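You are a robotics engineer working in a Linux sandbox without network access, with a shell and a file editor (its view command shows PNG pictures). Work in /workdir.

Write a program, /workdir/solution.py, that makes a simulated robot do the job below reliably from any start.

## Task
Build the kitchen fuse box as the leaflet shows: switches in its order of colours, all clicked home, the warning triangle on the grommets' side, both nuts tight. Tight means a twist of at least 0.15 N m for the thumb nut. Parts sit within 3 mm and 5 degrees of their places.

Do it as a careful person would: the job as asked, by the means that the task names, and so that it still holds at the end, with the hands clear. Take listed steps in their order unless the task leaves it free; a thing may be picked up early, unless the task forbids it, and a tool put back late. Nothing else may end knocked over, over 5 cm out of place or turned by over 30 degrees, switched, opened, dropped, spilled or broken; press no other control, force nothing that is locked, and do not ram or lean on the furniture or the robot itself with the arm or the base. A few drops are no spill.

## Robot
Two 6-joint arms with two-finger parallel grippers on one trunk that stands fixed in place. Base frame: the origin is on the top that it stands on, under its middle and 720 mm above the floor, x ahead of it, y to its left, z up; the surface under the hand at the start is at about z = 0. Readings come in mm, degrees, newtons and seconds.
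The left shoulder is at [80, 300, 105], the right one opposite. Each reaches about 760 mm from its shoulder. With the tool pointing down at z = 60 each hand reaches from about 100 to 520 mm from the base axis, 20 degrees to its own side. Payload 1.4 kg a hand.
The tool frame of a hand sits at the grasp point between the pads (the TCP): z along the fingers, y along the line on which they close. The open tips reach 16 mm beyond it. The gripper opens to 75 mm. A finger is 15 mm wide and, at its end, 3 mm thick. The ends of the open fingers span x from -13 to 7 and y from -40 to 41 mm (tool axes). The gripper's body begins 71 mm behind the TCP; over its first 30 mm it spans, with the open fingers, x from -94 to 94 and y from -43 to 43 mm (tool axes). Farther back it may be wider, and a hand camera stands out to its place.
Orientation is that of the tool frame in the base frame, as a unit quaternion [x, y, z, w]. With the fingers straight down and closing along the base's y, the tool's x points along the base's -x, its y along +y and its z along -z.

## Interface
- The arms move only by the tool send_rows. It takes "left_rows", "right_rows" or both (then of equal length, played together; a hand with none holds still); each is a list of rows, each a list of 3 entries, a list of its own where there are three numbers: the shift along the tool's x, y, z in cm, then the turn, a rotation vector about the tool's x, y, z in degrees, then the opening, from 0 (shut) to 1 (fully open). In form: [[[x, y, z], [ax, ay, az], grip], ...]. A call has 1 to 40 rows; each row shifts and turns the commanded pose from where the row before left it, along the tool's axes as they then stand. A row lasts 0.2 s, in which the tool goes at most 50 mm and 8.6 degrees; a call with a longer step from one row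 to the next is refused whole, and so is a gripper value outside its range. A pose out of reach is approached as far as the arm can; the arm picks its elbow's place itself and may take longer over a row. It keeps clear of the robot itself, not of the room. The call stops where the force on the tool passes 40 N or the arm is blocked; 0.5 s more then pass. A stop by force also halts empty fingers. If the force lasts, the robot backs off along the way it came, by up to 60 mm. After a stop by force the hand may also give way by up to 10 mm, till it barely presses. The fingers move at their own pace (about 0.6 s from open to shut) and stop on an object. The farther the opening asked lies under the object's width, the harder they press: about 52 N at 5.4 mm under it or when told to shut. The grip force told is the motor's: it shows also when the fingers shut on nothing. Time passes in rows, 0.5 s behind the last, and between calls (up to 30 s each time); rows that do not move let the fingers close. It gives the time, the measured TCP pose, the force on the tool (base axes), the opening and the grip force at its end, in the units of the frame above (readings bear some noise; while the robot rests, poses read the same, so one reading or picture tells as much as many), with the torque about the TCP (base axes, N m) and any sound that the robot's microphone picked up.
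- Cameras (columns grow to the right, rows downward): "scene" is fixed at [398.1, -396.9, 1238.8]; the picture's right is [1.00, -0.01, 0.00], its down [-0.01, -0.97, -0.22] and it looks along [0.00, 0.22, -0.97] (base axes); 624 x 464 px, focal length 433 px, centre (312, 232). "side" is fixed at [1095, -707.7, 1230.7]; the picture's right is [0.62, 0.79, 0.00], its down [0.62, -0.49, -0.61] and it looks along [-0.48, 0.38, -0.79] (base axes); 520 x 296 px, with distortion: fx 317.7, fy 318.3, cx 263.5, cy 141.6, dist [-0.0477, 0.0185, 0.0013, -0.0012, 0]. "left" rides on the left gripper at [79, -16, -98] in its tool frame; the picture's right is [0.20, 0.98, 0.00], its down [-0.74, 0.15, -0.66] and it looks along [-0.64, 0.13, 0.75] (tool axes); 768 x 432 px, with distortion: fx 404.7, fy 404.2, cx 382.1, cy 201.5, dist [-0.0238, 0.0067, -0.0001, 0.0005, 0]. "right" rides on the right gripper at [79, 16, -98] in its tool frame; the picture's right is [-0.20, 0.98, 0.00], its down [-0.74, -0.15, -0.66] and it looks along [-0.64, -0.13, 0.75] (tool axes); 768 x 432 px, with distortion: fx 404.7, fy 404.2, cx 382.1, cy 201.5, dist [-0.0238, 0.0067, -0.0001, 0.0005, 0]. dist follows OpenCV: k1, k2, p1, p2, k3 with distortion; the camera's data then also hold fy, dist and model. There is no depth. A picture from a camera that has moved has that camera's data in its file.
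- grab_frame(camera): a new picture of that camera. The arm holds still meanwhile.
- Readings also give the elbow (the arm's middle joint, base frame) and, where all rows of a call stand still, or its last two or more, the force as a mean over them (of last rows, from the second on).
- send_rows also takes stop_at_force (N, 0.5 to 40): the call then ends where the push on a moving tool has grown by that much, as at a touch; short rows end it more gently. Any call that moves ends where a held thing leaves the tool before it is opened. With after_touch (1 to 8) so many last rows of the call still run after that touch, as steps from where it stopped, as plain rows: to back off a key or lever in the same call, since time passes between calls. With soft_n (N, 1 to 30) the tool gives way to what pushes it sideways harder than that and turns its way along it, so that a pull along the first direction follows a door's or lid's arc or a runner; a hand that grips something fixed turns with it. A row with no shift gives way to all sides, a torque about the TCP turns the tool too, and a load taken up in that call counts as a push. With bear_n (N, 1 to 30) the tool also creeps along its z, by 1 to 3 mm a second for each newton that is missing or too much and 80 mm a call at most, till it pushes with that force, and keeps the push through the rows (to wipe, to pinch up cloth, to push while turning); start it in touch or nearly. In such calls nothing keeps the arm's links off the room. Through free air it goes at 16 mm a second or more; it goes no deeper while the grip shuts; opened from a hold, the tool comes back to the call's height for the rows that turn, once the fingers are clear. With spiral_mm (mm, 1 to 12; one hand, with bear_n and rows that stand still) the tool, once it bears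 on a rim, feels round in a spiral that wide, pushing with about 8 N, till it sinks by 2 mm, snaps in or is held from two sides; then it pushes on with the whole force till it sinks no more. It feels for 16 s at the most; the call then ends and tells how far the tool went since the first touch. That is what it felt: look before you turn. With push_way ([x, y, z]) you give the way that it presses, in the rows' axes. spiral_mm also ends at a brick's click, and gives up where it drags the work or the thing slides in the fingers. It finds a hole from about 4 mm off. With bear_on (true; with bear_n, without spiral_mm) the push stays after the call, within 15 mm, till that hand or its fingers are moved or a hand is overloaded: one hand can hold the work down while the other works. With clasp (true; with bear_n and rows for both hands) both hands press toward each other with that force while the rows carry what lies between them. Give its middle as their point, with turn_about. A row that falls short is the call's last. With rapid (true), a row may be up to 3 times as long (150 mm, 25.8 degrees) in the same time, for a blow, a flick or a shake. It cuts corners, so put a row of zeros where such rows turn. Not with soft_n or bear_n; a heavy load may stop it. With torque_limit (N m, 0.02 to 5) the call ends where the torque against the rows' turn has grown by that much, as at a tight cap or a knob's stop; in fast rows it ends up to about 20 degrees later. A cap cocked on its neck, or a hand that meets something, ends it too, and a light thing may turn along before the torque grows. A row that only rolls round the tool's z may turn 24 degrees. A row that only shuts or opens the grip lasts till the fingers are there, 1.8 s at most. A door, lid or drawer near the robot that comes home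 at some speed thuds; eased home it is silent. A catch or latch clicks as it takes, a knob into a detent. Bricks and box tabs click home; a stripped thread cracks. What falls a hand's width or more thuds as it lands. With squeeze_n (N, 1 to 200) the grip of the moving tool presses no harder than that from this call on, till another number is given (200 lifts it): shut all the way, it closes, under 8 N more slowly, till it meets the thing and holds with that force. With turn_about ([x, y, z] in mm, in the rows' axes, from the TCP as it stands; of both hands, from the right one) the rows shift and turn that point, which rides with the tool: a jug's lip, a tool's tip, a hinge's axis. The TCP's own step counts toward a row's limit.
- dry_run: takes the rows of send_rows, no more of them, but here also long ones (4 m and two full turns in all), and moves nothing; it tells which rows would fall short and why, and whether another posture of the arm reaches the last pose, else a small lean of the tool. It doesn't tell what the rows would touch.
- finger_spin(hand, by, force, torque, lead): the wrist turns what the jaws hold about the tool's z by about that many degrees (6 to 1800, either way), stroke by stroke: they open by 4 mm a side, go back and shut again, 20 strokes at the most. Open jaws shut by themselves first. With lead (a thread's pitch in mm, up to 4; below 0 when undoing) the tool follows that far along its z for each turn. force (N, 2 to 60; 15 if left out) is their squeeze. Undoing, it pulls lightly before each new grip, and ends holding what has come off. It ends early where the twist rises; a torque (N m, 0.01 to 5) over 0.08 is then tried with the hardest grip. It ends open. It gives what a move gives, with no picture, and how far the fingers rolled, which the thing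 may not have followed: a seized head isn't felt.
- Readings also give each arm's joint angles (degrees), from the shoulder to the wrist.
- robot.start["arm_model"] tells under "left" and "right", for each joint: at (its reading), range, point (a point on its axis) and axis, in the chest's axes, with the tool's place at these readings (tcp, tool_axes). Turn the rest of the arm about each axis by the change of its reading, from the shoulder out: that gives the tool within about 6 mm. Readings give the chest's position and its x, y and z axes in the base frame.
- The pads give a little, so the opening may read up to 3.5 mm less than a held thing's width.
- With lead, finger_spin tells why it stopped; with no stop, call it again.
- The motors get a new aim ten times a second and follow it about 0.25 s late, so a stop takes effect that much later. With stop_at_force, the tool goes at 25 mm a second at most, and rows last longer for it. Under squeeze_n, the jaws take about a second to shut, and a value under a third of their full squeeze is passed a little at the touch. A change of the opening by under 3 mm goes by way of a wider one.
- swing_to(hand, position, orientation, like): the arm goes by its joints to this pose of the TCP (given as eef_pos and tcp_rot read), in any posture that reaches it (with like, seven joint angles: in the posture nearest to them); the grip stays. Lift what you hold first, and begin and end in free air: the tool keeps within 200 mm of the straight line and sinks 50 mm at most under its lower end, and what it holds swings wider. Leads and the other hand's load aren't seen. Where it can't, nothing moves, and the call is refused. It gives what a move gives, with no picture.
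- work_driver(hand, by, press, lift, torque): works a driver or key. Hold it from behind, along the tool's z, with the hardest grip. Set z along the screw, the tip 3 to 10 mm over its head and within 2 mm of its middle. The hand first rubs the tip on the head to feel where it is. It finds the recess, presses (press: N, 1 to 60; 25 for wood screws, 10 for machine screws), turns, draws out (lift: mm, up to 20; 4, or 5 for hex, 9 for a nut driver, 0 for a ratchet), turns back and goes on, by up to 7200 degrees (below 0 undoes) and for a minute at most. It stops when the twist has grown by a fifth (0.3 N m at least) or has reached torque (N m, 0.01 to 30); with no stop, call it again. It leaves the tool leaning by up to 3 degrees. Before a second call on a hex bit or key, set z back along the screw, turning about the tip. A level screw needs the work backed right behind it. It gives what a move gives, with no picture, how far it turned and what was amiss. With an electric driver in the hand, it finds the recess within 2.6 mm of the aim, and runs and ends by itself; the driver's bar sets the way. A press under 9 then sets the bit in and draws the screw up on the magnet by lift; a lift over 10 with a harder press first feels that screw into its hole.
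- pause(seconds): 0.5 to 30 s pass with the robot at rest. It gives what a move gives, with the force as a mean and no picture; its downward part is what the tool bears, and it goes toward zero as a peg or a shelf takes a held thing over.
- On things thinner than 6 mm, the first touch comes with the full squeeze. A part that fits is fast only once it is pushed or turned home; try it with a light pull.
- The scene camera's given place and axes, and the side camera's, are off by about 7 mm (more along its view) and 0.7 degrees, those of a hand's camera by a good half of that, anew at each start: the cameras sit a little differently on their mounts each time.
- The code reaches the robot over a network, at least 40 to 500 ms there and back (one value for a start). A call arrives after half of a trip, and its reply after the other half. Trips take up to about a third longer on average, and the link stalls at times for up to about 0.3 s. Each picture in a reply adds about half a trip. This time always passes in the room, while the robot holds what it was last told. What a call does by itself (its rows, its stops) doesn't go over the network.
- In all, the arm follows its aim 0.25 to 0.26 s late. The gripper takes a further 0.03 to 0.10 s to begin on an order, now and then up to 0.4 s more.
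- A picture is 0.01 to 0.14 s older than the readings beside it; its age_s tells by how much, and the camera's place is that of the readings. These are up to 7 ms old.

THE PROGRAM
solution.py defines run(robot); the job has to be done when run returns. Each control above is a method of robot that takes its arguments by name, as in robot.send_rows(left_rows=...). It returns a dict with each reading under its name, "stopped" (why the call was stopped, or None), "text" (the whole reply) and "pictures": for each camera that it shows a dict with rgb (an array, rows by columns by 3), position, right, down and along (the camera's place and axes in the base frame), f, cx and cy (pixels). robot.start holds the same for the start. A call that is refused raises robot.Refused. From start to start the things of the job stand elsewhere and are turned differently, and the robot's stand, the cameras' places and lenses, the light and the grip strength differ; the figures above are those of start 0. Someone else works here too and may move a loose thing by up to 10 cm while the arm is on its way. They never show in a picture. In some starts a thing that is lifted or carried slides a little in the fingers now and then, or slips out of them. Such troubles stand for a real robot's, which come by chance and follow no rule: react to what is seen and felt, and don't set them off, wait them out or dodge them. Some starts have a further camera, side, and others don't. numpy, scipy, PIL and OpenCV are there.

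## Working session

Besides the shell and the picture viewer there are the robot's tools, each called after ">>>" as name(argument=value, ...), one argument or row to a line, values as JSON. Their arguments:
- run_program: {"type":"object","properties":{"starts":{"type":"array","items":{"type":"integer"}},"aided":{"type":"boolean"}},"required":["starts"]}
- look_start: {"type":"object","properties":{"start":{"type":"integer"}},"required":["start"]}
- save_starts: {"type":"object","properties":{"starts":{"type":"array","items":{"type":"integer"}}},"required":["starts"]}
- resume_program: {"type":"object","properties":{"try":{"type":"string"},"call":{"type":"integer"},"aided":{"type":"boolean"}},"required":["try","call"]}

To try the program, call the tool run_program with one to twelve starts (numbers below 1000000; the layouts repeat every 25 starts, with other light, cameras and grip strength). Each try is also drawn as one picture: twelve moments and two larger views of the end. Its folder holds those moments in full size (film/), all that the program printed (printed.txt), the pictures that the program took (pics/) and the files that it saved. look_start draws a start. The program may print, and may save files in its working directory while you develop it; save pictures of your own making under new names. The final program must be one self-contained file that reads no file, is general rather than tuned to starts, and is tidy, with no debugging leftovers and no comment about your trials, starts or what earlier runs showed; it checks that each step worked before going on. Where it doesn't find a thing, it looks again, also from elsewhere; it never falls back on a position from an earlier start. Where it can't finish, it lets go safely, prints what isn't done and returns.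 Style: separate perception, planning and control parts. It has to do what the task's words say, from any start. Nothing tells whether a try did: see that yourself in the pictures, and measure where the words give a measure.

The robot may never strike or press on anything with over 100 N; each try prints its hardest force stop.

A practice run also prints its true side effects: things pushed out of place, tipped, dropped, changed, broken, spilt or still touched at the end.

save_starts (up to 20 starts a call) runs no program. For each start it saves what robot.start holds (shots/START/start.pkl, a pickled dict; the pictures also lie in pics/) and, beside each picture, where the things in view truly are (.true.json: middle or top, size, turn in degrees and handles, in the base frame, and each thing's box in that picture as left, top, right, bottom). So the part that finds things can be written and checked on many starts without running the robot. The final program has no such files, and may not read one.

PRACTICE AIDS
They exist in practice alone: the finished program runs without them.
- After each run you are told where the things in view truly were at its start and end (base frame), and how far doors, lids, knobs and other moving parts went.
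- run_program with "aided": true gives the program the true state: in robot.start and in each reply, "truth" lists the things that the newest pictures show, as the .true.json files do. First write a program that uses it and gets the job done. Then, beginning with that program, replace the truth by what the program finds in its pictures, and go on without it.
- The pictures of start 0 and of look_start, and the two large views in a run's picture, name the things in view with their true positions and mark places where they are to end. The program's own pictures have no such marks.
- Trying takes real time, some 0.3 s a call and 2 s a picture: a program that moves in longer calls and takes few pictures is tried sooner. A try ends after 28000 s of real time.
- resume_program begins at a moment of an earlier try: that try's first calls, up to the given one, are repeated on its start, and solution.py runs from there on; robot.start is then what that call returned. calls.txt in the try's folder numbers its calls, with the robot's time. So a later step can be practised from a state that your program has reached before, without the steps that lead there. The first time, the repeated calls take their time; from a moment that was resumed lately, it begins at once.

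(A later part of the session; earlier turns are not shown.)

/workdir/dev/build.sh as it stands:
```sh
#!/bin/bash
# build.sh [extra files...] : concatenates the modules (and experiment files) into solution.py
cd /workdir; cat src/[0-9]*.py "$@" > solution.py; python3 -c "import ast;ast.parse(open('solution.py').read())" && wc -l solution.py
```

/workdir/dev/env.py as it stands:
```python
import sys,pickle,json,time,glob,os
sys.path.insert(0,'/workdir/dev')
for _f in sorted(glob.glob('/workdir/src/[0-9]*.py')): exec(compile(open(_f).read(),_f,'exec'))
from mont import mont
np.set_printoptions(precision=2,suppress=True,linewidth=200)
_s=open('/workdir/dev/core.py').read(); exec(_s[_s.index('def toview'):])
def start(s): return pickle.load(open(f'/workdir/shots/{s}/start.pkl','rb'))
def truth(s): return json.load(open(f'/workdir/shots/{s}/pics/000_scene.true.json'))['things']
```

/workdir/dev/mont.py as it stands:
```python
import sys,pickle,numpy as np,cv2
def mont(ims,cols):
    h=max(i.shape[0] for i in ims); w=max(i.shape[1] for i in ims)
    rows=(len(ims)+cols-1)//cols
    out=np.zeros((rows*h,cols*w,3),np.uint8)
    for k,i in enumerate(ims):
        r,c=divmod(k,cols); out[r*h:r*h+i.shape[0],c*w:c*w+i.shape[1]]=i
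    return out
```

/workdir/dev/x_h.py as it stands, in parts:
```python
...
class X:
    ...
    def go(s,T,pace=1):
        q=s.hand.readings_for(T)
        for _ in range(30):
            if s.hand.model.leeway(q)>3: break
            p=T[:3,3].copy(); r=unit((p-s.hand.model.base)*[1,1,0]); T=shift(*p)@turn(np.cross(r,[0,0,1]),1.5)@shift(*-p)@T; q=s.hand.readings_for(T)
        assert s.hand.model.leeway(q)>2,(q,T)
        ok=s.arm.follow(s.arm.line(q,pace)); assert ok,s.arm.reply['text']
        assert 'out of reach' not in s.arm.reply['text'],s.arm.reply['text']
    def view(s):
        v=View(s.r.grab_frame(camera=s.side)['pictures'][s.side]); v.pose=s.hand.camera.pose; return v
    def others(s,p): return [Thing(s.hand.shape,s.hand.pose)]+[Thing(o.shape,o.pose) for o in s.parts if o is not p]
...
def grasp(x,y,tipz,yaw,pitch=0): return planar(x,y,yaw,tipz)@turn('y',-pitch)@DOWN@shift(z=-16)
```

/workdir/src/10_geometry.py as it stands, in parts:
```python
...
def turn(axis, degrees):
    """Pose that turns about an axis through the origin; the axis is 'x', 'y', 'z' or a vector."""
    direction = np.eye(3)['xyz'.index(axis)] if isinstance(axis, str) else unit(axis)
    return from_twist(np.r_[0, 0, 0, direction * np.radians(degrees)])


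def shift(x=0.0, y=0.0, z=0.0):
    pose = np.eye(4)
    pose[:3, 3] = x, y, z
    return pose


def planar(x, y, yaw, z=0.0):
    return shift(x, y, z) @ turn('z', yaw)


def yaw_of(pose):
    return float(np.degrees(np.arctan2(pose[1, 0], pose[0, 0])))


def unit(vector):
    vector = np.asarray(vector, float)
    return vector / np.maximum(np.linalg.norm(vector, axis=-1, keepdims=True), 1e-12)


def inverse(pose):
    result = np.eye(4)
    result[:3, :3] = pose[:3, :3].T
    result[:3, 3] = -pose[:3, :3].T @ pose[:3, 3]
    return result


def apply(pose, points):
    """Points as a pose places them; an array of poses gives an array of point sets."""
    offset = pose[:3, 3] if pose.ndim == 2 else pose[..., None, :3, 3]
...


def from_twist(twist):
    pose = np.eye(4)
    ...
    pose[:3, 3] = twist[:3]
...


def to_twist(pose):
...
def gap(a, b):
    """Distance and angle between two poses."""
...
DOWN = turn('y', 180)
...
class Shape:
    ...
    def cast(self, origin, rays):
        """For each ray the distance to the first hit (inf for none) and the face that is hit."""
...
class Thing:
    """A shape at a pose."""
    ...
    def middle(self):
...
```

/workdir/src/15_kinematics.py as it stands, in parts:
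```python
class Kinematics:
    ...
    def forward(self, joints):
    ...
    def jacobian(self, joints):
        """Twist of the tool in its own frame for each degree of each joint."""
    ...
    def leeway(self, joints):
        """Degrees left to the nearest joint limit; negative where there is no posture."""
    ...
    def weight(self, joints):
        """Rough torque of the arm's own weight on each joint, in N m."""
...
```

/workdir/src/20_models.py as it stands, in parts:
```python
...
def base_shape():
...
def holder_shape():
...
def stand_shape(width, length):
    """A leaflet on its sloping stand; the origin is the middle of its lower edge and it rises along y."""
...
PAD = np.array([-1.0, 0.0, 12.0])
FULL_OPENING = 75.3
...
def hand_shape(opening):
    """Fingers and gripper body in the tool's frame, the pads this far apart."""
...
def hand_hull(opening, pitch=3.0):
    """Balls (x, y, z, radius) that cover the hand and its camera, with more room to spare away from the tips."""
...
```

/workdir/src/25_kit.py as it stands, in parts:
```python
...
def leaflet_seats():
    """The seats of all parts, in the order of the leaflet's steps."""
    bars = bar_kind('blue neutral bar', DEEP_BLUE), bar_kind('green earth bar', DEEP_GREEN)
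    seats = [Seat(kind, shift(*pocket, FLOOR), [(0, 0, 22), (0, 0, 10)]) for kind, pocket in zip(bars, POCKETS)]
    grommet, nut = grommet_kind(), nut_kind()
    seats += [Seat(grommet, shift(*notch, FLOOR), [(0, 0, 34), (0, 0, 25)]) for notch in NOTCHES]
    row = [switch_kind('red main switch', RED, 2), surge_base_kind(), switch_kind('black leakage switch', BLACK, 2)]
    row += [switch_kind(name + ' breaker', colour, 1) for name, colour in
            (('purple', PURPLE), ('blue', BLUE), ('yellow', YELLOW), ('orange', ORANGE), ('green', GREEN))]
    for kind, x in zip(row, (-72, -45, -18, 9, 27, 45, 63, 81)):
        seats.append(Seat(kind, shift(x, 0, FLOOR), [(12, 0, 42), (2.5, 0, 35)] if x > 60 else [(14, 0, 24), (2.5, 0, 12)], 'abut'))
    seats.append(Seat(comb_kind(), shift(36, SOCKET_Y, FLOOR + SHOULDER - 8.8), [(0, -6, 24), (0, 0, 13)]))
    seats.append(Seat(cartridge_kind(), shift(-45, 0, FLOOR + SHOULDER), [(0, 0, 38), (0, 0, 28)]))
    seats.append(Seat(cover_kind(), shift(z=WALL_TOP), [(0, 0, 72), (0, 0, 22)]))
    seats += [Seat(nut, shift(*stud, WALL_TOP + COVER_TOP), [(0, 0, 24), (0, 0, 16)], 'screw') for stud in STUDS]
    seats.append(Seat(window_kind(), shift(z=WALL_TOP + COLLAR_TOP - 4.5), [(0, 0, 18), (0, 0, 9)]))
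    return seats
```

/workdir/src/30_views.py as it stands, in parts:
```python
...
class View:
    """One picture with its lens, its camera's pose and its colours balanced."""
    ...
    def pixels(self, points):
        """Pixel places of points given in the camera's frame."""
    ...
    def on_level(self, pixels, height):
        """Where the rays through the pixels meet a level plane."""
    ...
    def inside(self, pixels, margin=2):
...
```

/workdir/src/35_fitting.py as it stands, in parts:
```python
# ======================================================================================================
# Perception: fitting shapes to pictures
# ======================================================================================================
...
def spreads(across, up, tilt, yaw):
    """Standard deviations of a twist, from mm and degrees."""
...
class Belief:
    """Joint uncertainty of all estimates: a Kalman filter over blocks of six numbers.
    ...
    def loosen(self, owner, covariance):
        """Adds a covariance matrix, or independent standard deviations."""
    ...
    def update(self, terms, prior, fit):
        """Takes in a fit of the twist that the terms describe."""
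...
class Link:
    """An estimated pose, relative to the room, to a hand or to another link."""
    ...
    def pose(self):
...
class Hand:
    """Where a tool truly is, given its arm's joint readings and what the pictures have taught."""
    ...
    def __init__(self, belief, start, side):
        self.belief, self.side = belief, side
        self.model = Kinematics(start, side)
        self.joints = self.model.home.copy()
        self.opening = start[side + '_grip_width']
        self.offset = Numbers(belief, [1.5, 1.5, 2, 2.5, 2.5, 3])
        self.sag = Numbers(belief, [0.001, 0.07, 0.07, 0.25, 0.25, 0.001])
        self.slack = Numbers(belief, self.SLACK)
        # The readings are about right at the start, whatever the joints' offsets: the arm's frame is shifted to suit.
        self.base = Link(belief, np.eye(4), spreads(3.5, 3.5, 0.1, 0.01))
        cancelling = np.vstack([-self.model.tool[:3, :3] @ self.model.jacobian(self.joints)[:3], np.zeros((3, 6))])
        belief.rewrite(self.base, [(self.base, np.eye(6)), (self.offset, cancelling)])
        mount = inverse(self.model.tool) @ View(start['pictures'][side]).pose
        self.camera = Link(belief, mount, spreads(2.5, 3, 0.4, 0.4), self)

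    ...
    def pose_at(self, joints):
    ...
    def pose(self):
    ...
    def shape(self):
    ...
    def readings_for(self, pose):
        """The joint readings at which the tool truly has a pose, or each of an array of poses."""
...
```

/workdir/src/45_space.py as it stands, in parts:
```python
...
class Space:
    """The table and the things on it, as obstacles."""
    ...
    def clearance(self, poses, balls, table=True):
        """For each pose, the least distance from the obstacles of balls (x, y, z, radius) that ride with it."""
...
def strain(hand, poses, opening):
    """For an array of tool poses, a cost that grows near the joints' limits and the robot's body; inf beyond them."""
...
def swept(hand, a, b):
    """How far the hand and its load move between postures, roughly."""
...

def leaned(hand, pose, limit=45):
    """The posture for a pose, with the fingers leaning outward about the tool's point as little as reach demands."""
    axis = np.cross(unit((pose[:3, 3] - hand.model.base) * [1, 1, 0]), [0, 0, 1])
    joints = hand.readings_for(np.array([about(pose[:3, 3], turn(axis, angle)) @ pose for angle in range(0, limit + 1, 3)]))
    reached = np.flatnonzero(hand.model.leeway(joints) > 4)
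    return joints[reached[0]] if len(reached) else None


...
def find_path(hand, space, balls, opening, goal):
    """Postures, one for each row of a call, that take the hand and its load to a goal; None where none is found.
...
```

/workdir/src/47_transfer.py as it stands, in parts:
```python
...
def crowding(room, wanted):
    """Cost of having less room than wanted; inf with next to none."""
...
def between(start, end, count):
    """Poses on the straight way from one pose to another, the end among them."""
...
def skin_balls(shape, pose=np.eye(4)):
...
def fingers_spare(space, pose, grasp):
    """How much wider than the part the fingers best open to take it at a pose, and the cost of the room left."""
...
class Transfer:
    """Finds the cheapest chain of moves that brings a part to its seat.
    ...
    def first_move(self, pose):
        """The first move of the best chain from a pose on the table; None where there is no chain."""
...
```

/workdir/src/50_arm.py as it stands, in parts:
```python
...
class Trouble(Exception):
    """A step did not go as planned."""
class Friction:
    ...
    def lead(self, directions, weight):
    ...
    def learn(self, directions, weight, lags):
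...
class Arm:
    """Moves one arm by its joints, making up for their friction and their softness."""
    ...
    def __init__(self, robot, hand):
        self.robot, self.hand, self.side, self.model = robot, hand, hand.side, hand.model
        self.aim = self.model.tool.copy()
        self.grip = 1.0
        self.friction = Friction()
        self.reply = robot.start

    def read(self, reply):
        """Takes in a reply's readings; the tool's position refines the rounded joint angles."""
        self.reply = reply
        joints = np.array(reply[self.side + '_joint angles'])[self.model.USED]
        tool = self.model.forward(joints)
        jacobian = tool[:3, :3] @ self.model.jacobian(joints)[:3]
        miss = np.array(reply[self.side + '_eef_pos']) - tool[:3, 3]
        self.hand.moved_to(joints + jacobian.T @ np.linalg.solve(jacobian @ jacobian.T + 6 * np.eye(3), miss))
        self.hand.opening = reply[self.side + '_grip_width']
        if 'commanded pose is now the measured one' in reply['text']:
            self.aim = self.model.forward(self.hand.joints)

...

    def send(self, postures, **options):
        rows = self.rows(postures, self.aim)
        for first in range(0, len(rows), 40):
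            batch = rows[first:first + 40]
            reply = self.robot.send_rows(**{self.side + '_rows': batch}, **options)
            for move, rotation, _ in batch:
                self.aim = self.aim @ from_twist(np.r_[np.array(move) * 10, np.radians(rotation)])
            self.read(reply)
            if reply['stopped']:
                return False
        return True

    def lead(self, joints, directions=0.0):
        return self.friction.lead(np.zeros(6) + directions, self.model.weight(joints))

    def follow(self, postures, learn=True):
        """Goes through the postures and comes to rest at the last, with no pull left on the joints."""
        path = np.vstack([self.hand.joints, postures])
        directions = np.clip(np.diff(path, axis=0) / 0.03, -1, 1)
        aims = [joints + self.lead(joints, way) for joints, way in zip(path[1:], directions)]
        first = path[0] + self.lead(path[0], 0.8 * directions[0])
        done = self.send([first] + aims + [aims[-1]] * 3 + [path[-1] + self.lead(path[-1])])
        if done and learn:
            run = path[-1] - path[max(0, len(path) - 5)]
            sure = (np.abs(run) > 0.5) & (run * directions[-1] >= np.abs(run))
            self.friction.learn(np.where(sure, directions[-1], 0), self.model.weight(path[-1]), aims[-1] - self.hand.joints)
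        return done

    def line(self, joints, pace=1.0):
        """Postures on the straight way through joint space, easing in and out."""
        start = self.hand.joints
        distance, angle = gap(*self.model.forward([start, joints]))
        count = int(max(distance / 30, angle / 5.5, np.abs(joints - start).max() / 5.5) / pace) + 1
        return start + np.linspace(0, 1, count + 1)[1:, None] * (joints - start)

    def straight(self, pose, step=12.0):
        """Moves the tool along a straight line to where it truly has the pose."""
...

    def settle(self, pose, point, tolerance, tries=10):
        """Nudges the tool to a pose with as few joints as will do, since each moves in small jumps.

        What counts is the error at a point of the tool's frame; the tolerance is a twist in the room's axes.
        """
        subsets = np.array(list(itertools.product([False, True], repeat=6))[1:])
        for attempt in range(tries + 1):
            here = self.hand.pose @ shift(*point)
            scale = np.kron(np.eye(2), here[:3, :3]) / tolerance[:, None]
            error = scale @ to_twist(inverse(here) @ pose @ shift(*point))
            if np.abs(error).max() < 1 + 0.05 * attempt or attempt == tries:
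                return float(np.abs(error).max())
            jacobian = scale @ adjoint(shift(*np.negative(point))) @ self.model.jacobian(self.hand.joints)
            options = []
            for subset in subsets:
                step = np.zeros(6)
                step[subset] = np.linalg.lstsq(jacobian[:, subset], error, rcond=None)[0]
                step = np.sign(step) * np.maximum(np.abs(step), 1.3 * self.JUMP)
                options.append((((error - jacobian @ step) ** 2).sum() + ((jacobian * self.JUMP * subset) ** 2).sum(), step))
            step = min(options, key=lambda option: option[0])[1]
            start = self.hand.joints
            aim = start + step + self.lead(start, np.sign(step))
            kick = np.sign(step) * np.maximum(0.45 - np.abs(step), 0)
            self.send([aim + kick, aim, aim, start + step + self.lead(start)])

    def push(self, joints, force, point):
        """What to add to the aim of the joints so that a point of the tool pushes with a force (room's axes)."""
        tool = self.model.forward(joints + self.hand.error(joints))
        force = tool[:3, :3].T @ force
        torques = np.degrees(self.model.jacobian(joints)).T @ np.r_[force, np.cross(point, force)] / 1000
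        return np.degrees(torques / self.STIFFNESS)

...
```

View /workdir/view/a.png

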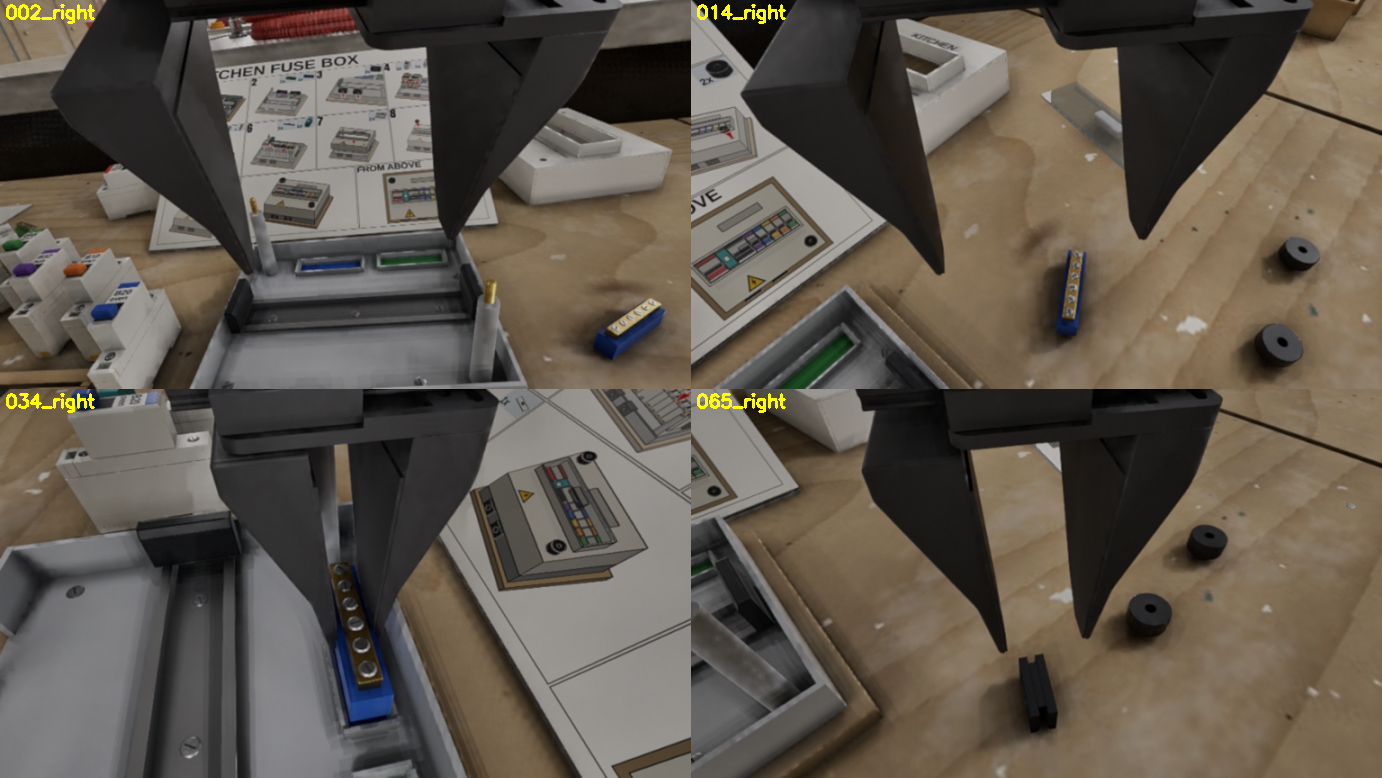

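```bash
cd /workdir; cat > src/46_looking.py <<'E'

# ======================================================================================================
# Planning: where to look from
# ======================================================================================================

GAZE = unit([0, -0.22, 1])
ATTITUDES = np.array([turn('z', heading) @ turn('y', pitch) @ turn('x', roll) @ DOWN for heading in range(0, 360, 20)
                      for pitch in range(-60, 31, 12) for roll in (-24, -12, 0, 12, 24)])


def in_sight(lens, camera, screens, points):
    """Which of the points a camera at a pose would see."""
    local = apply(inverse(camera), points)
    seen = (local[:, 2] > 40) & lens.inside(lens.pixels(local), 12)
    if seen.any():
        offsets = points[seen] - camera[:3, 3]
        seen[seen] = cast(screens, camera[:3, 3], unit(offsets))[0] > np.linalg.norm(offsets, axis=1) - 2
    return seen


def viewpoints(hand, things, points, distance, near, used=(), headroom=70):
    """Postures, best first, from which the hand's camera sees the points from about a distance.

    They lie close to a given posture, keep the fingers high and keep the camera off the places that were used.
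    """
    centre, opening = points.mean(0), round(hand.opening)
    cameras = np.tile(ATTITUDES @ hand.camera.local, (4, 1, 1))
    rays, factors = cameras[:, :3, :3] @ GAZE, np.repeat([1, 1.2, 1.5, 2], len(ATTITUDES))
    cameras[:, :3, 3] = centre - rays * (distance * factors)[:, None]
    tools = cameras @ inverse(hand.camera.local)
    costs = strain(hand, tools, opening) + 4 * np.log(factors) + 12 * np.maximum(rays[:, 2] + 0.75, 0)
    costs += (np.maximum(headroom + 16 - tools[:, 2, 3], 0) / 15) ** 2
    for place in used:
        costs += 8 * np.exp(-(np.linalg.norm(cameras[:, :3, 3] - place, axis=1) / 130) ** 2)
    alive = np.flatnonzero(np.isfinite(costs))
    joints = hand.readings_for(tools[alive])
    costs = costs[alive] + swept(hand, joints, near) / 130
    order = np.argsort(costs)[:200]
    room = Space(things).clearance(tools[alive[order]], hand_hull(opening, 8))
    costs[order] += crowding(room - 10, 18)
    options = []
    for index in sorted(order, key=costs.__getitem__)[:40]:
        if np.isinf(costs[index]) or (options and costs[index] > min(options)[0] + 1.5):
            break
        screens = things + [Thing(hand_shape(opening), tools[alive[index]])]
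        hidden = 1 - in_sight(hand.lens, cameras[alive[index]], screens, points).mean()
        options.append((costs[index] + 9 * hidden, index))
    return [joints[index] for _, index in sorted(options)]
E
python3 - <<'E'
p='/workdir/src/35_fitting.py'; s=open(p).read()
s=s.replace('''        mount = inverse(self.model.tool) @ View(start['pictures'][side]).pose
        self.camera = Link(belief, mount, spreads(2.5, 3, 0.4, 0.4), self)''','''        self.lens = View(start['pictures'][side])
        self.camera = Link(belief, inverse(self.model.tool) @ self.lens.pose, spreads(2.5, 3, 0.4, 0.4), self)''')
open(p,'w').write(s)
p='/workdir/src/25_kit.py'; s=open(p).read()
s=s.replace("[(12, 0, 42), (2.5, 0, 35)] if x > 60 else [(14, 0, 24), (2.5, 0, 12)], 'abut')","[(10, 0, 42), (0, 0, 35)] if x > 70 else [(10, 0, 34 if x > 60 else 24), (0, 0, 11)])")
open(p,'w').write(s)
p='/workdir/src/50_arm.py'; s=open(p).read()
old=s[s.index("    def send(self"):s.index("    def lead(self, joints, directions=0.0)")]
new='''    def send(self, postures):
        rows = self.rows(postures, self.aim)
        self.heard = ''
        for first in range(0, len(rows), 40):
            batch = rows[first:first + 40]
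            reply = self.robot.send_rows(**{self.side + '_rows': batch})
            for move, rotation, _ in batch:
                self.aim = self.aim @ from_twist(np.r_[np.array(move) * 10, np.radians(rotation)])
            self.read(reply)
            if reply['stopped'] or 'out of reach' in reply['text']:
                self.regain_aim()
                raise Trouble(reply['stopped'] or 'the arm fell short')

    def regain_aim(self):
        """After a call that ended early, gives the arm a known aim where it stands."""
        if 'commanded pose is now the measured one' not in self.reply['text']:
            self.aim = self.model.forward(self.hand.joints + self.lead(self.hand.joints))
            self.read(self.robot.swing_to(hand=self.side, position=self.aim[:3, 3].tolist(), like=self.reply[self.side + '_joint angles'],
                                          orientation=Rotation.from_matrix(self.aim[:3, :3]).as_quat().tolist()))

'''
s=s.replace(old,new)
old=s[s.index("    def follow(self"):s.index("    def settle(self")]
new='''    def follow(self, postures, learn=True):
        """Goes through the postures and comes to rest at the last, with no pull left on the joints."""
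        path = np.vstack([self.hand.joints, postures])
        directions = np.clip(np.diff(path, axis=0) / 0.03, -1, 1)
        aims = [joints + self.lead(joints, way) for joints, way in zip(path[1:], directions)]
        first = path[0] + self.lead(path[0], 0.8 * directions[0])
        self.send([first] + aims + [aims[-1]] * 3 + [path[-1] + self.lead(path[-1])])
        if learn:
            run = path[-1] - path[max(0, len(path) - 5)]
            sure = (np.abs(run) > 0.5) & (run * directions[-1] >= np.abs(run))
            self.friction.learn(np.where(sure, directions[-1], 0), self.model.weight(path[-1]), aims[-1] - self.hand.joints)

    def straight(self, pose, step=6.0, learn=True):
        """Moves the tool along a straight line to where it truly has the pose."""
        distance, angle = gap(self.hand.pose, pose)
        postures = [leaned(self.hand, stage, 15, 1.5) for stage in between(self.hand.pose, pose, int(max(distance, 3 * angle) / step) + 1)]
        if any(posture is None for posture in postures):
            raise Trouble('the pose is out of reach')
        self.follow(postures, learn)

'''
s=s.replace(old,new)
s=s.replace("        self.reply = robot.start\n","        self.reply, self.heard = robot.start, ''\n")
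s=s.replace("        self.reply = reply\n","        self.reply = reply\n        self.heard += reply.get('heard') or ''\n")
old=s[s.index("    def push(self"):]
new='''    def push(self, pose, force, point):
        """Pushes down with a point of the tool, which stands about at the pose; a tremor frees the joints' friction."""
        joints = self.hand.readings_for(pose)
        force = -force * pose[2, :3]
        torques = np.degrees(self.model.jacobian(joints)).T @ np.r_[force, np.cross(point, force)] / 1000
        aim = joints + np.degrees(torques / self.STIFFNESS)
        self.send([aim + self.lead(joints, way) for way in (0.7, -0.7, 0.7, -0.7, 0)])

    def relax(self):
        self.send([self.hand.joints + self.lead(self.hand.joints)] * 2)

    def set_grip(self, opening, **options):
        self.grip = float(np.clip(opening / FULL_OPENING, 0, 1))
        self.read(self.robot.send_rows(**{self.side + '_rows': [[[0, 0, 0], [0, 0, 0], self.grip]]}, **options))
'''
s=s.replace(old,new)
open(p,'w').write(s)
p='/workdir/src/45_space.py'; s=open(p).read()
s=s.replace("def leaned(hand, pose, limit=45):","def leaned(hand, pose, limit=45, leeway=4):").replace("for angle in range(0, limit + 1, 3)]))\n    reached = np.flatnonzero(hand.model.leeway(joints) > 4)","for angle in np.linspace(0, limit, 16)]))\n    reached = np.flatnonzero(hand.model.leeway(joints) > leeway)")
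open(p,'w').write(s)
E
cat > src/60_skills.py <<'E'

# ======================================================================================================
# Control: skills of one hand
# ======================================================================================================


class Worker:
    """One arm that looks, takes, carries and fits parts."""

    def __init__(self, world, hand):
        self.world, self.hand, self.arm = world, hand, Arm(world.robot, hand)
        self.load, self.grasp = None, None

    def travel(self, goals):
        """Goes by a free path to the first of the postures to which there is one."""
        opening = round(self.grasp.width if self.load else self.arm.grip * FULL_OPENING)
        balls = hand_hull(opening, 6)
        if self.load:
            balls = np.vstack([balls, skin_balls(self.load.shape, self.load.local)])
        for goal in [goal for goal in goals if goal is not None][:3]:
            path = find_path(self.hand, self.world.space(self.load), balls, opening, goal)
            if path is not None:
                return self.arm.follow(path)
        raise Trouble('there is no free path')

    def park(self):
        outward = 1 if self.hand.side == 'left' else -1
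        goals = [np.array([outward * heading, -20, 92, 72, 90, 0.0]) for heading in (55, 35, 75)]
        if min(np.abs(goal - self.hand.joints).max() for goal in goals) > 5:
            self.travel(goals)

    def look_at(self, piece, distance, near=None, used=()):
        """Goes to where the camera sees a piece well, and gives the view."""
        points = apply(piece.pose, piece.shape.skin)
        points = points[points[:, 2] >= np.median(points[:, 2])]
        points = points[::len(points) // 40 + 1]
        self.travel(viewpoints(self.hand, self.world.things(piece), points, distance, self.hand.joints if near is None else near, used))
        return self.look()

    def look(self):
        view = self.world.look(self.hand)
        self.world.refine(view, self.world.box)
        return view

    def check_loose(self, view, part):
        """Makes sure that a part on the table is about where it is thought to be."""
        self.world.belief.loosen(part, on_table(part.pose, 1.5, 2))
        if not self.world.refine(view, part).good:
            raise Trouble(f'the {part.kind.name} is not where it was')

    def take(self, part, grasp):
        """Grips a part that lies on the table."""
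        spare = fingers_spare(self.world.space(part), part.pose, grasp)[0]
        self.check_loose(self.look_at(part, 220, leaned(self.hand, part.pose @ grasp.pose @ grasp.back)), part)
        self.arm.grip = grasp.opening(spare) / FULL_OPENING
        self.travel([leaned(self.hand, part.pose @ grasp.pose @ grasp.back, 15)])
        self.check_loose(self.look(), part)
        self.arm.settle(part.pose @ grasp.pose @ grasp.back, PAD, spreads(1.3, 4, 2, 2), 3)
        self.arm.straight(part.pose @ grasp.pose, 5)
        self.arm.settle(part.pose @ grasp.pose, PAD, spreads(0.9, 1, 1.2, 1.5), 4)
        self.arm.set_grip(0)
        if not grasp.width - 4.5 < self.hand.opening < grasp.width + 2:
            raise Trouble(f'the fingers missed the {part.kind.name}')
        self.world.attach(part, self.hand, grasp)
        self.load, self.grasp = part, grasp

    def watch(self):
        """Looks at the held part and what lies round it."""
        view = self.look()
        self.world.allow_slip(self.load)
        if not self.world.refine(view, self.load).good:
            raise Trouble(f'the {self.load.kind.name} is not in the fingers as it should be')

    def tool_for(self, pose):
        """The tool's pose that gives the held part a pose."""
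        return pose @ inverse(self.load.local)

    def let_go(self, spare, way):
        """Opens the fingers a little and draws them back to a pose."""
        self.arm.set_grip(self.grasp.opening(spare))
        self.load = self.grasp = None
        self.arm.straight(way, learn=False)

    def set_down(self, place):
        """Carries the held part to a place on the table and leaves it there."""
        part = self.load
        self.arm.straight(LIFT @ self.hand.pose, learn=False)
        self.travel([leaned(self.hand, self.tool_for(LIFT @ place), 15)])
        self.watch()
        self.arm.settle(self.tool_for(LIFT @ place), part.local[:3, 3], spreads(4, 3, 1, 3), 3)
        self.arm.straight(self.tool_for(shift(z=-1) @ place), 3, False)
        self.arm.push(self.tool_for(place), 3, apply(part.local, part.shape.middle))
        self.arm.relax()
        self.world.put_down(part)
        self.let_go(fingers_spare(self.world.space(part), part.pose, self.grasp)[0], self.hand.pose @ self.grasp.back)

    def offset(self, target):
        """How far the held part lies from a pose in the box, in the box's axes."""
        return apply(inverse(self.world.box.pose), self.load.pose[:3, 3]) - target[:3, 3]

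    def insert(self, seat, target):
        """Carries the held part to its seat, where it is to have the target pose, and fits it."""
        def tool(offset):
            return self.tool_for(self.world.box.pose @ offset @ target)

        part = self.load
        self.arm.straight(LIFT @ self.hand.pose, learn=False)
        self.travel([leaned(self.hand, tool(seat.entry[0]), 15)])
        self.watch()
        self.arm.straight(tool(seat.entry[-1]), 4)
        self.watch()
        self.arm.settle(tool(seat.entry[-1]), part.local[:3, 3], spreads(0.5, 1.5, 0.7, 0.7))
        self.arm.straight(tool(np.eye(4)) if seat.way == 'press' else tool(shift(z=9)), 2.5, False)
        for force in (4, 8, 12, 17, 23) if seat.way == 'press' else (3,):
            if 'snap' in self.arm.heard:
                break
            self.arm.push(tool(shift(z=self.offset(target)[2] - 1)), force, part.local[:3, 3])
        if seat.way == 'screw':
            self.screw()
        else:
            self.arm.relax()
        self.world.put_in(part)
        self.let_go(LOOSE + 1, shift(z=18) @ self.hand.pose)
        self.arm.grip = 1.0
        self.world.refine(self.look_at(part, 220), part)
        seat.part = part

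    def screw(self):
        for _ in range(4):
            self.arm.read(self.world.robot.finger_spin(hand=self.hand.side, by=1080, force=15, torque=0.25, lead=1.0))
        self.arm.regain_aim()
E
cat > src/70_job.py <<'E'

# ======================================================================================================
# The job
# ======================================================================================================


class Job:
    def __init__(self, robot):
        self.world, self.seats = World(robot), leaflet_seats()
        self.workers = {hand: Worker(self.world, hand) for hand in self.world.hands}

    def worker(self, hand):
        """The worker for a hand, with the other arm out of its way."""
        for other, worker in self.workers.items():
            if other is not hand:
                worker.park()
        return self.workers[hand]

    def fill(self, seat):
        for _ in range(5):
            moves = [(Transfer(self.world.hands, self.world.space(part), self.world.box.pose, seat).first_move(part.pose), part)
                     for part in self.world.loose(seat.kind)]
            move, part = min((pair for pair in moves if pair[0]), key=lambda pair: pair[0].cost)
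            worker = self.worker(move.hand)
            worker.take(part, move.grasp)
            if move.way == 'seat':
                return worker.insert(seat, move.target)
            worker.set_down(move.target)
E
cat > dev/x_dev.py <<'E'

# ---------------- development wrapper (not part of the final program) ----------------
import pickle, time, io, base64, zlib, traceback, sys
np.set_printoptions(precision=2,suppress=True,linewidth=200)
def fmt(t): return np.round(np.array(t)*[1,1,1,57.3,57.3,57.3],2)
class Rec:
    def __init__(s,r): s.r=r; s.start=r.start; s.Refused=r.Refused; s.log=[('start',{},r.start,None)]; s.n=0; s.t=0; s.truth=r.start.get('truth'); s.wall=0
    def __getattr__(s,n):
        f=getattr(s.r,n)
        def call(**k):
            t0=time.time(); o=f(**k); s.wall+=time.time()-t0; s.n+=1; s.t=o.get('t',s.t)
            s.log.append((n,k,{a:b for a,b in o.items() if a!='pictures'},s.n))
            if n=='grab_frame': s.truth=o.get('truth')
            extra=[l for l in o['text'].split('\n') if not l.startswith(('t:','left_','right_','chest','truth'))]
            if n not in('send_rows','grab_frame') or o.get('stopped') or o.get('heard') or 'out of reach' in o['text']: print(f'    [{s.n}] {n}',{a:b for a,b in k.items() if 'rows' not in a},o.get('stopped'),o.get('heard'),[e[:300] for e in extra[:4]])
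            return o
        return call
    def save(s): pickle.dump(s.log,open('log.pkl','wb'))
G=globals(); D={}
def named(job):
    t={'robot':job.world.robot}
    for k,v in G.items():
        if isinstance(v,type) and v.__module__==Job.__module__: t['c'+k]=v
    for i,s in enumerate(job.seats): t['k'+s.kind.name]=s.kind; t['s'+s.kind.name]=s.kind.shape
    return t
def dump(job,name):
    ids={id(v):k for k,v in named(job).items()}
    class P(pickle.Pickler):
        def persistent_id(s,o): return ids.get(id(o))
        def reducer_override(s,o):
            if isinstance(o,(Shape,View)): return (object.__new__,(type(o),),{k:v for k,v in o.__dict__.items() if k not in('edges','skin','_planes','rgb')})
            if type(o).__module__==Job.__module__: return (object.__new__,(type(o),),o.__dict__)
            return NotImplemented
    b=io.BytesIO(); P(b).dump(job); open(name,'wb').write(zlib.compress(b.getvalue()))
def load(data,robot):
    class J: pass
    j=J(); j.seats=leaflet_seats(); j.world=J(); j.world.robot=robot; t=named(j)
    class U(pickle.Unpickler):
        def persistent_load(s,k): return t[k]
    job=U(io.BytesIO(zlib.decompress(data))).load()
    for s,f in zip(job.seats,j.seats): s.__dict__.update({k:v for k,v in f.__dict__.items() if k!='part'})
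    return job
def wrap(cls,name,before=None,after=None):
    f=getattr(cls,name)
    def g(s,*a,**k):
        if before: before(s,*a,**k)
        r=f(s,*a,**k)
        if after: after(s,r,*a,**k)
        return r
    setattr(cls,name,g)
def nm(p): return p.kind.name if p.kind else 'box' if p is D['job'].world.box else 'scenery'
def match(kind,name): return kind.name==name or (kind.name.endswith('breaker') and name.startswith(kind.name.split()[0]) and name.endswith('breaker'))
def vs_truth(p):
    ts=[t for t in (D['r'].truth or []) if p.kind and match(p.kind,t['name'])]
    if not ts: return ''
    t=min(ts,key=lambda t:np.linalg.norm(p.middle-t['centre'])); return f"est-true {(p.middle-t['centre']).round(1)} yaw {(yaw_of(p.pose)-t['yaw']+90)%180-90:.1f} tilt {t['tilt']}"
def tag(): return f"[{D['r'].n} t={D['r'].t:.0f}]"
def state(w):
    tg=D.get('target'); rp=w.arm.reply
    off=fmt(to_twist(inverse(w.world.box.pose@shift(*tg[:3,3]))@w.load.pose@inverse(shift(*-tg[:3,3])@tg))) if w.load and tg is not None else ''
    return f"{tag()} off {off} F {rp[w.hand.side+'_contact_force']} w {w.hand.opening} {w.arm.heard}"
def wk(arm): return D['job'].workers[arm.hand]
def install():
    wrap(World,'refine',after=lambda s,r,v,p,*a,**k: r.size and (D.get('quiet') and r.good or print(f'    {tag()} fit',nm(p),r,fmt(r.twist),'' if r.good else 'BAD',vs_truth(p))))
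    wrap(Worker,'take',lambda s,p,g,*a: (D.update(target=None),print(f'  {tag()} take {nm(p)} {p.middle.round()} {s.hand.side} slant {g.slant:.0f} width {g.width} at {g.pose[:3,3]}')),lambda s,r,p,g,*a: print(f'  {tag()} width {s.hand.opening}'))
    wrap(Worker,'insert',lambda s,seat,t: (D.update(target=t),print(f'  {tag()} insert')),lambda s,r,seat,t: print(f'  {tag()} SEATED',seat.kind.name,fmt(to_twist(inverse(t)@seat.part.local)) if seat.part else None,seat.part and seat.part.local[:3,3]))
    wrap(Worker,'set_down',lambda s,pl: print(f'  {tag()} set down at',pl[:3,3],pl[2,:3]))
    wrap(Arm,'settle',after=lambda s,r,*a: print(f'    settled {r:.2f}',state(wk(s))))
    wrap(Arm,'push',after=lambda s,r,p,f,*a: print(f'    push {f}',state(wk(s))))
    wrap(Arm,'straight',after=lambda s,r,*a,**k: D.get('target') is not None and wk(s).load and print(f'    straight',state(wk(s))))
    wrap(Job,'fill',lambda s,seat,*a: (dump(s,f"ck_{s.seats.index(seat)}_{D['r'].n+D.get('n0',0)}.bin"),print(f"{tag()} === seat {s.seats.index(seat)} {seat.kind.name} wall {time.time()-D['t0']:.0f} robot {D['r'].wall:.0f}")))
def begin(robot,ck=None,n0=0):
    r=Rec(robot); D.update(r=r,t0=time.time(),n0=n0); install()
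    D['job']=job=load(base64.b64decode(ck),r) if ck else Job(r)
    return job,r
E
cat > dev/x3.py <<'E'
def seed(job,r):
    w=job.world; box=planar(329.5,-179.7,-90)
    w.box=Piece(w.belief,base_shape(),box,spreads(3,.2,.1,1))
    w.fixtures+=[Thing(stand_shape(425,300),box@shift(-55,140,0)),Thing(holder_shape(),box@shift(-265,-62,0))]
    T=list(r.start['truth'])+[dict(name='cable grommet',centre=[178,-248,10],yaw=167,tilt=0,foot_top_z=[0,0])]
    v=View(r.start['pictures']['scene'])
    T+=[dict(name='thumb nut',centre=c,yaw=0,tilt=0) for c in v.on_level([(231,352),(233,383)],10)]
    for s in job.seats:
        t=next(t for t in T if match(s.kind,t['name'])); T=[u for u in T if u is not t]
        w.add(s.kind,planar(*t['centre'][:2],t['yaw'])@s.kind.rests[0 if t['tilt']<45 else 1],8 if 'nut' in s.kind.name else 3,3)
    for h,targets in zip(w.hands,([w.parts[8],w.parts[4],w.parts[6],w.parts[12],w.parts[8]],[w.box,w.box,w.parts[14],w.parts[15],w.box])):
        k=job.workers[h]; used=[]
        v=w.look(h,r.start['pictures'][h.side]); w.refine(v,w.box)
        for p in targets:
            v=k.look_at(p,300,used=used); used.append(v.pose[:3,3])
            for o in sorted(w.parts,key=lambda o:-o.shape.radius/np.linalg.norm(o.middle-v.pose[:3,3])):
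                if np.linalg.norm(o.middle-v.pose[:3,3])<420: w.refine(v,o)
        print(h.offset.value,h.base.local[:3,3]); k.park()
def run(robot):
    job,r=begin(robot)
    try:
        seed(job,r)
        for s in job.seats[:7]: job.fill(s)
        job.fill(job.seats[7])
    except Exception: traceback.print_exc(file=sys.stdout)
    finally: r.save()
E
dev/build.sh dev/x_dev.py dev/x3.py
```

```text
2106 solution.py
```

>>> run_program(
  starts=[0],
  aided=true,
)

```text
start 0: the program ran to its end; ended at 13 s after 4 calls; force stops 0; side effects: none; picture: runs/013_start0/film.png
truly, at the start (base frame, mm): busbar comb middle [97.0, 127.0, 5.0], turned -54.0 degrees; cable grommet middle [178.0, -248.0, 10.0], turned 167.0 degrees; cable grommet middle [187.0, -358.0, 10.0], turned -32.0 degrees; fuse box cover middle [623.0, -469.0, 34.0], turned -174.0 degrees; red main switch middle [589.0, 159.0, 41.0], turned 19.0 degrees; surge protector base middle [449.0, 232.0, 29.0], turned 143.0 degrees; black leakage switch middle [173.0, 314.0, 41.0], turned 157.0 degrees; purple hob breaker middle [355.0, 99.0, 41.0], turned -87.0 degrees; blue oven breaker middle [298.0, -12.0, 41.0], turned -87.0 degrees; yellow socket breaker middle [361.0, 213.0, 41.0], turned -119.0 degrees; orange fridge breaker middle [349.0, 48.0, 41.0], turned -86.0 degrees; green light breaker middle [397.0, 149.0, 41.0], turned -86.0 degrees; surge cartridge middle [237.0, 179.0, 12.0], turned 174.0 degrees; blue neutral bar middle [305.0, -387.0, 12.0], turned -61.0 degrees; green earth bar middle [526.0, 287.0, 12.0], turned -115.0 degrees; clear window middle [388.0, -568.0, 9.0], turned -18.0 degrees
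truly, at the end (base frame, mm): busbar comb middle [97.0, 127.0, 5.0], turned -54.0 degrees; cable grommet middle [178.0, -248.0, 10.0], turned 167.0 degrees; cable grommet middle [187.0, -358.0, 10.0], turned -32.0 degrees; fuse box cover middle [623.0, -469.0, 34.0], turned -174.0 degrees; red main switch middle [589.0, 159.0, 41.0], turned 19.0 degrees; surge protector base middle [449.0, 232.0, 29.0], turned 143.0 degrees; black leakage switch middle [173.0, 314.0, 41.0], turned 157.0 degrees; purple hob breaker middle [355.0, 99.0, 41.0], turned -87.0 degrees; blue oven breaker middle [298.0, -12.0, 41.0], turned -87.0 degrees; yellow socket breaker middle [361.0, 213.0, 41.0], turned -119.0 degrees; orange fridge breaker middle [349.0, 48.0, 41.0], turned -86.0 degrees; green light breaker middle [397.0, 149.0, 41.0], turned -86.0 degrees; surge cartridge middle [237.0, 179.0, 12.0], turned 174.0 degrees; blue neutral bar middle [305.0, -387.0, 12.0], turned -61.0 degrees; green earth bar middle [526.0, 287.0, 12.0], turned -115.0 degrees; clear window middle [388.0, -568.0, 9.0], turned -18.0 degrees
    [2 t=7] fit box edges 0.69 of 475, colours 0.94 [-2.54 16.55  8.46 -0.5  -1.96  3.69]  
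    [2 t=7] fit orange breaker edges 0.64 of 147, colours 0.85 [ 0.92  1.08 -0.22 -0.14 -0.08 -0.43]  est-true [ 0.5 -0.3 -1.2] yaw -0.3 tilt 0
    [2 t=7] fit blue breaker edges 0.66 of 256, colours 0.92 [ 0.35  0.31 -0.06  0.01 -0.08 -0.42]  est-true [ 0.2 -0.2 -1.2] yaw -0.4 tilt 0
    [2 t=7] fit busbar comb edges 0.46 of 105, colours 0.85 [-0.51  0.16 -0.69  0.    0.56 -0.02]  est-true [ 0.2  0.3 -0.2] yaw 0.6 tilt 90
    [4 t=13] fit red main switch edges 0.54 of 411, colours 0.80 [-1.47 -1.31 -4.41  0.41  0.34  0.33]  est-true [-0.3 -1.3 -1.3] yaw 0.4 tilt 0
    [4 t=13] fit yellow breaker edges 0.53 of 152, colours 0.94 [ 2.4   0.12 -0.09 -0.07  0.12  0.04]  est-true [-0.7 -1.5 -1.3] yaw -0.0 tilt 0
    [4 t=13] fit surge protector base edges 0.60 of 246, colours 0.84 [-0.67  1.27  0.27 -0.02 -0.02 -0.15]  est-true [-0.1 -1.1 -0.5] yaw -0.1 tilt 0
    [4 t=13] fit orange breaker edges 0.89 of 26, colours 0.92 [ 1.3  -0.33  0.17 -0.1  -0.03 -0.2 ]  est-true [ 0.5 -0.5 -1.3] yaw -0.5 tilt 0
    [4 t=13] fit green earth bar edges 0.77 of 84, colours 0.76 [-0.3  -0.04  0.04  0.19  0.1  -0.08]  est-true [ 0.1  0.3 -0.9] yaw -0.1 tilt 0
Traceback (most recent call last):
  File "solution.py", line 2102, in run
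    seed(job,r)
    ~~~~^^^^^^^
  File "solution.py", line 2095, in seed
    v=k.look_at(p,300,used=used); used.append(v.pose[:3,3])
  File "solution.py", line 1883, in look_at
    self.travel(viewpoints(self.hand, self.world.things(piece), points, distance, self.hand.joints if near is None else near, used))
    ~~~~~~~~~~~^^^^^^^^^^^^^^^^^^^^^^^^^^^^^^^^^^^^^^^^^^^^^^^^^^^^^^^^^^^^^^^^^^^^^^^^^^^^^^^^^^^^^^^^^^^^^^^^^^^^^^^^^^^^^^^^^^^^^
  File "solution.py", line 1870, in travel
    raise Trouble('there is no free path')
<run_path>.Trouble: there is no free path
```

```bash
cd /workdir; ls runs/013_start0 runs/013_start0/pics; cat runs/013_start0/pics/002_left.json; cat > dev/replay.py <<'E'
"""replay.py: offline replay of a run's replies.  R=Replay(dir); run(R)"""
import pickle,json,glob,cv2,numpy as np
class Done(BaseException): pass
class Replay:
    class Refused(Exception): pass
    def __init__(s,d,stop=None):
        s.d=d; s.log=pickle.load(open(d+'/log.pkl','rb')); s.start=s.log[0][2]; s.i=0; s.stop=stop or len(s.log)
        s.pics=sorted(f for f in glob.glob(d+'/pics/*.png') if not f.split('/')[-1].startswith('000'))
        s.pics.sort(key=lambda f:int(f.split('/')[-1].split('_')[0]))
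        n=sum(l[0]=='grab_frame' for l in s.log); s.pics=s.pics[len(s.pics)-n:]
    def __getattr__(s,n):
        def call(**k):
            s.i+=1
            if s.i>=s.stop: raise Done()
            m,a,o,_=s.log[s.i]; assert m==n,(s.i,m,n); o=dict(o)
            if n=='grab_frame':
                f=s.pics[sum(l[0]=='grab_frame' for l in s.log[:s.i])]; c=k['camera']; assert c in f,(f,c)
                o['pictures']={c:dict(s.lens(c),rgb=cv2.imread(f)[:,:,::-1])}
            return o
        return call
    def lens(s,c):
        p=s.start.get('pictures',{}).get(c)
        return p or pickle.load(open(s.d+'/lens.pkl','rb'))[c]
E
cat > /tmp/r.py <<'E'
import sys,os; sys.path.insert(0,'/workdir/dev'); os.chdir('/tmp')
from replay import *
exec(open('/workdir/solution.py').read())
R=Replay('/workdir/runs/013_start0'); run(R)
job=D['job']; w=job.world; h=w.hands[0]; p=w.parts[6]
pts=apply(p.pose,p.shape.skin)
V=viewpoints(h,w.things(p),pts,300,h.joints); print(h.joints,len(V)); 
for v in V[:5]: print(v,h.pose_at(v)[:3,3],w.space().clearance(h.pose_at(v)[None],hand_hull(75)))
E
python3 /tmp/r.py | tail -8
```

```text
runs/013_start0:
calls.txt
film
film.png
log.pkl
pics
printed.txt
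solution.py

runs/013_start0/pics:
000_left.json
000_left.png
000_right.json
000_right.png
000_scene.json
000_scene.png
000_side.json
000_side.png
003_left.json
003_left.png
006_left.json
006_left.png
    [4 t=13] fit green earth bar edges 0.77 of 84, colours 0.76 [-0.3  -0.04  0.04  0.19  0.1  -0.08]  est-true [ 0.1  0.3 -0.9] yaw -0.1 tilt 0
Traceback (most recent call last):
  File "<string>", line 2102, in run
  File "<string>", line 2095, in seed
  File "<string>", line 1883, in look_at
  File "<string>", line 1870, in travel
Trouble: there is no free path
[  23.75   16.73   76.81   57.49  108.98 -102.3 ] 0cat: runs/013_start0/pics/002_left.json: No such file or directory
```

```bash
cd /workdir; python3 - <<'E'
p='/workdir/src/46_looking.py'; s=open(p).read()
s=s.replace('''    cameras = np.tile(ATTITUDES @ hand.camera.local, (4, 1, 1))
    rays, factors = cameras[:, :3, :3] @ GAZE, np.repeat([1, 1.2, 1.5, 2], len(ATTITUDES))''','''    cameras = np.tile(ATTITUDES @ hand.camera.local, (6, 1, 1))
    rays, factors = cameras[:, :3, :3] @ GAZE, np.repeat([0.7, 0.85, 1, 1.2, 1.5, 2], len(ATTITUDES))''')
s=s.replace("4 * np.log(factors)","4 * np.abs(np.log(factors))")
s=s.replace("range(-60, 31, 12)","range(-60, 49, 12)")
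open(p,'w').write(s)
p='/workdir/src/60_skills.py'; s=open(p).read()
s=s.replace("viewpoints(self.hand, self.world.things(piece), points","viewpoints(self.hand, self.world.things(), points")
open(p,'w').write(s)
E
dev/build.sh dev/x_dev.py dev/x3.py; cat > /tmp/v.py <<'E'
exec(open('/workdir/dev/env.py').read())
st=start(0); b=Belief(); h=Hand(b,st,'left')
for xyz in [(173,314,60),(97,127,5),(623,469,60),(329,-180,30),(400,300,20),(100,600,10),(0,100,10),(680,620,10),(160,316,10)]:
  for d in (220,300):
    t0=time.time(); pts=np.array(xyz)+np.random.rand(30,3)*[20,20,0]
    V=viewpoints(h,[],pts,d,h.joints)
    if V: T=h.pose_at(V[0]); c=T@h.camera.local; print(xyz,d,len(V),V[0].round(),T[:3,3].round(),'dist',np.linalg.norm(c[:3,3]-xyz).round(),unit(xyz-c[:3,3]),f'{time.time()-t0:.2f}')
    else: print(xyz,d,'none')
E
python3 /tmp/v.py
```

```text
2106 solution.py
(173, 314, 60) 220 40 [-14. -25. 124.  81.  90.   6.] [175. 323. 126.] dist 180.0 [ 0.36  0.19 -0.91] 0.08
(173, 314, 60) 300 1 [ -7. -42. 126.  84.  93.  12.] [149. 310. 140.] dist 201.0 [ 0.54  0.27 -0.79] 0.02
(97, 127, 5) 220 40 [ 12.  10. 129.  79.  56.  25.] [152. 170.  86.] dist 225.0 [-0.33 -0.24 -0.91] 0.08
(97, 127, 5) 300 40 [ 78. -42. 132.  78.  92. -82.] [135. 182. 127.] dist 263.0 [-0.37 -0.45 -0.81] 0.07
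(623, 469, 60) 220 36 [  3.  49.  57.  53. 139. -98.] [599. 424. 135.] dist 214.0 [ 0.36  0.29 -0.88] 0.06
(623, 469, 60) 300 25 [  6.  43.  51.  68. 140. -93.] [569. 400. 204.] dist 293.0 [ 0.37  0.3  -0.88] 0.05
(329, -180, 30) 220 40 [51. 43. 51. 67. 75. 53.] [ 315. -134.  118.] dist 219.0 [ 0.42 -0.32 -0.85] 0.06
(329, -180, 30) 300 40 [ 67.  28.  62.  70. 104. -55.] [301. -76. 176.] dist 306.0 [ 0.12 -0.65 -0.75] 0.07
(400, 300, 20) 220 40 [-1. 21. 81. 77. 90. -1.] [385. 306. 115.] dist 215.0 [ 0.44  0.06 -0.9 ] 0.08
(400, 300, 20) 300 40 [ 6. -2. 95. 76. 95. 26.] [325. 267. 169.] dist 291.0 [ 0.55  0.29 -0.78] 0.08
(100, 600, 10) 220 40 [-40.  23. 111.  69. 138. -40.] [156. 567.  85.] dist 219.0 [-0.3   0.41 -0.86] 0.08
(100, 600, 10) 300 40 [-27.  -4. 125.  74. 141. -51.] [148. 514. 154.] dist 296.0 [-0.13  0.48 -0.87] 0.07
(0, 100, 10) 220 40 [ 48.  11. 126.  78.  53.  51.] [ 65. 105.  90.] dist 222.0 [-0.42  0.11 -0.9 ] 0.07
(0, 100, 10) 300 40 [ 52. -24. 132.  79.  57.  35.] [ 36. 149. 134.] dist 259.0 [-0.05 -0.32 -0.95] 0.06
(680, 620, 10) 220 24 [-28.  26.  58.  63.  81.  29.] [494. 479. 208.] dist 429.0 [ 0.61  0.52 -0.59] 0.05
(680, 620, 10) 300 20 [-30.  43.  42.  63.  81.  28.] [543. 522. 162.] dist 349.0 [ 0.61  0.52 -0.6 ] 0.05
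(160, 316, 10) 220 40 [-23. -16. 126.  82.  86.  17.] [169. 320. 108.] dist 216.0 [ 0.11  0.21 -0.97] 0.07
(160, 316, 10) 300 28 [-23. -16. 127.  80.  87.  17.] [170. 322.  99.] dist 207.0 [ 0.11  0.21 -0.97] 0.06
```

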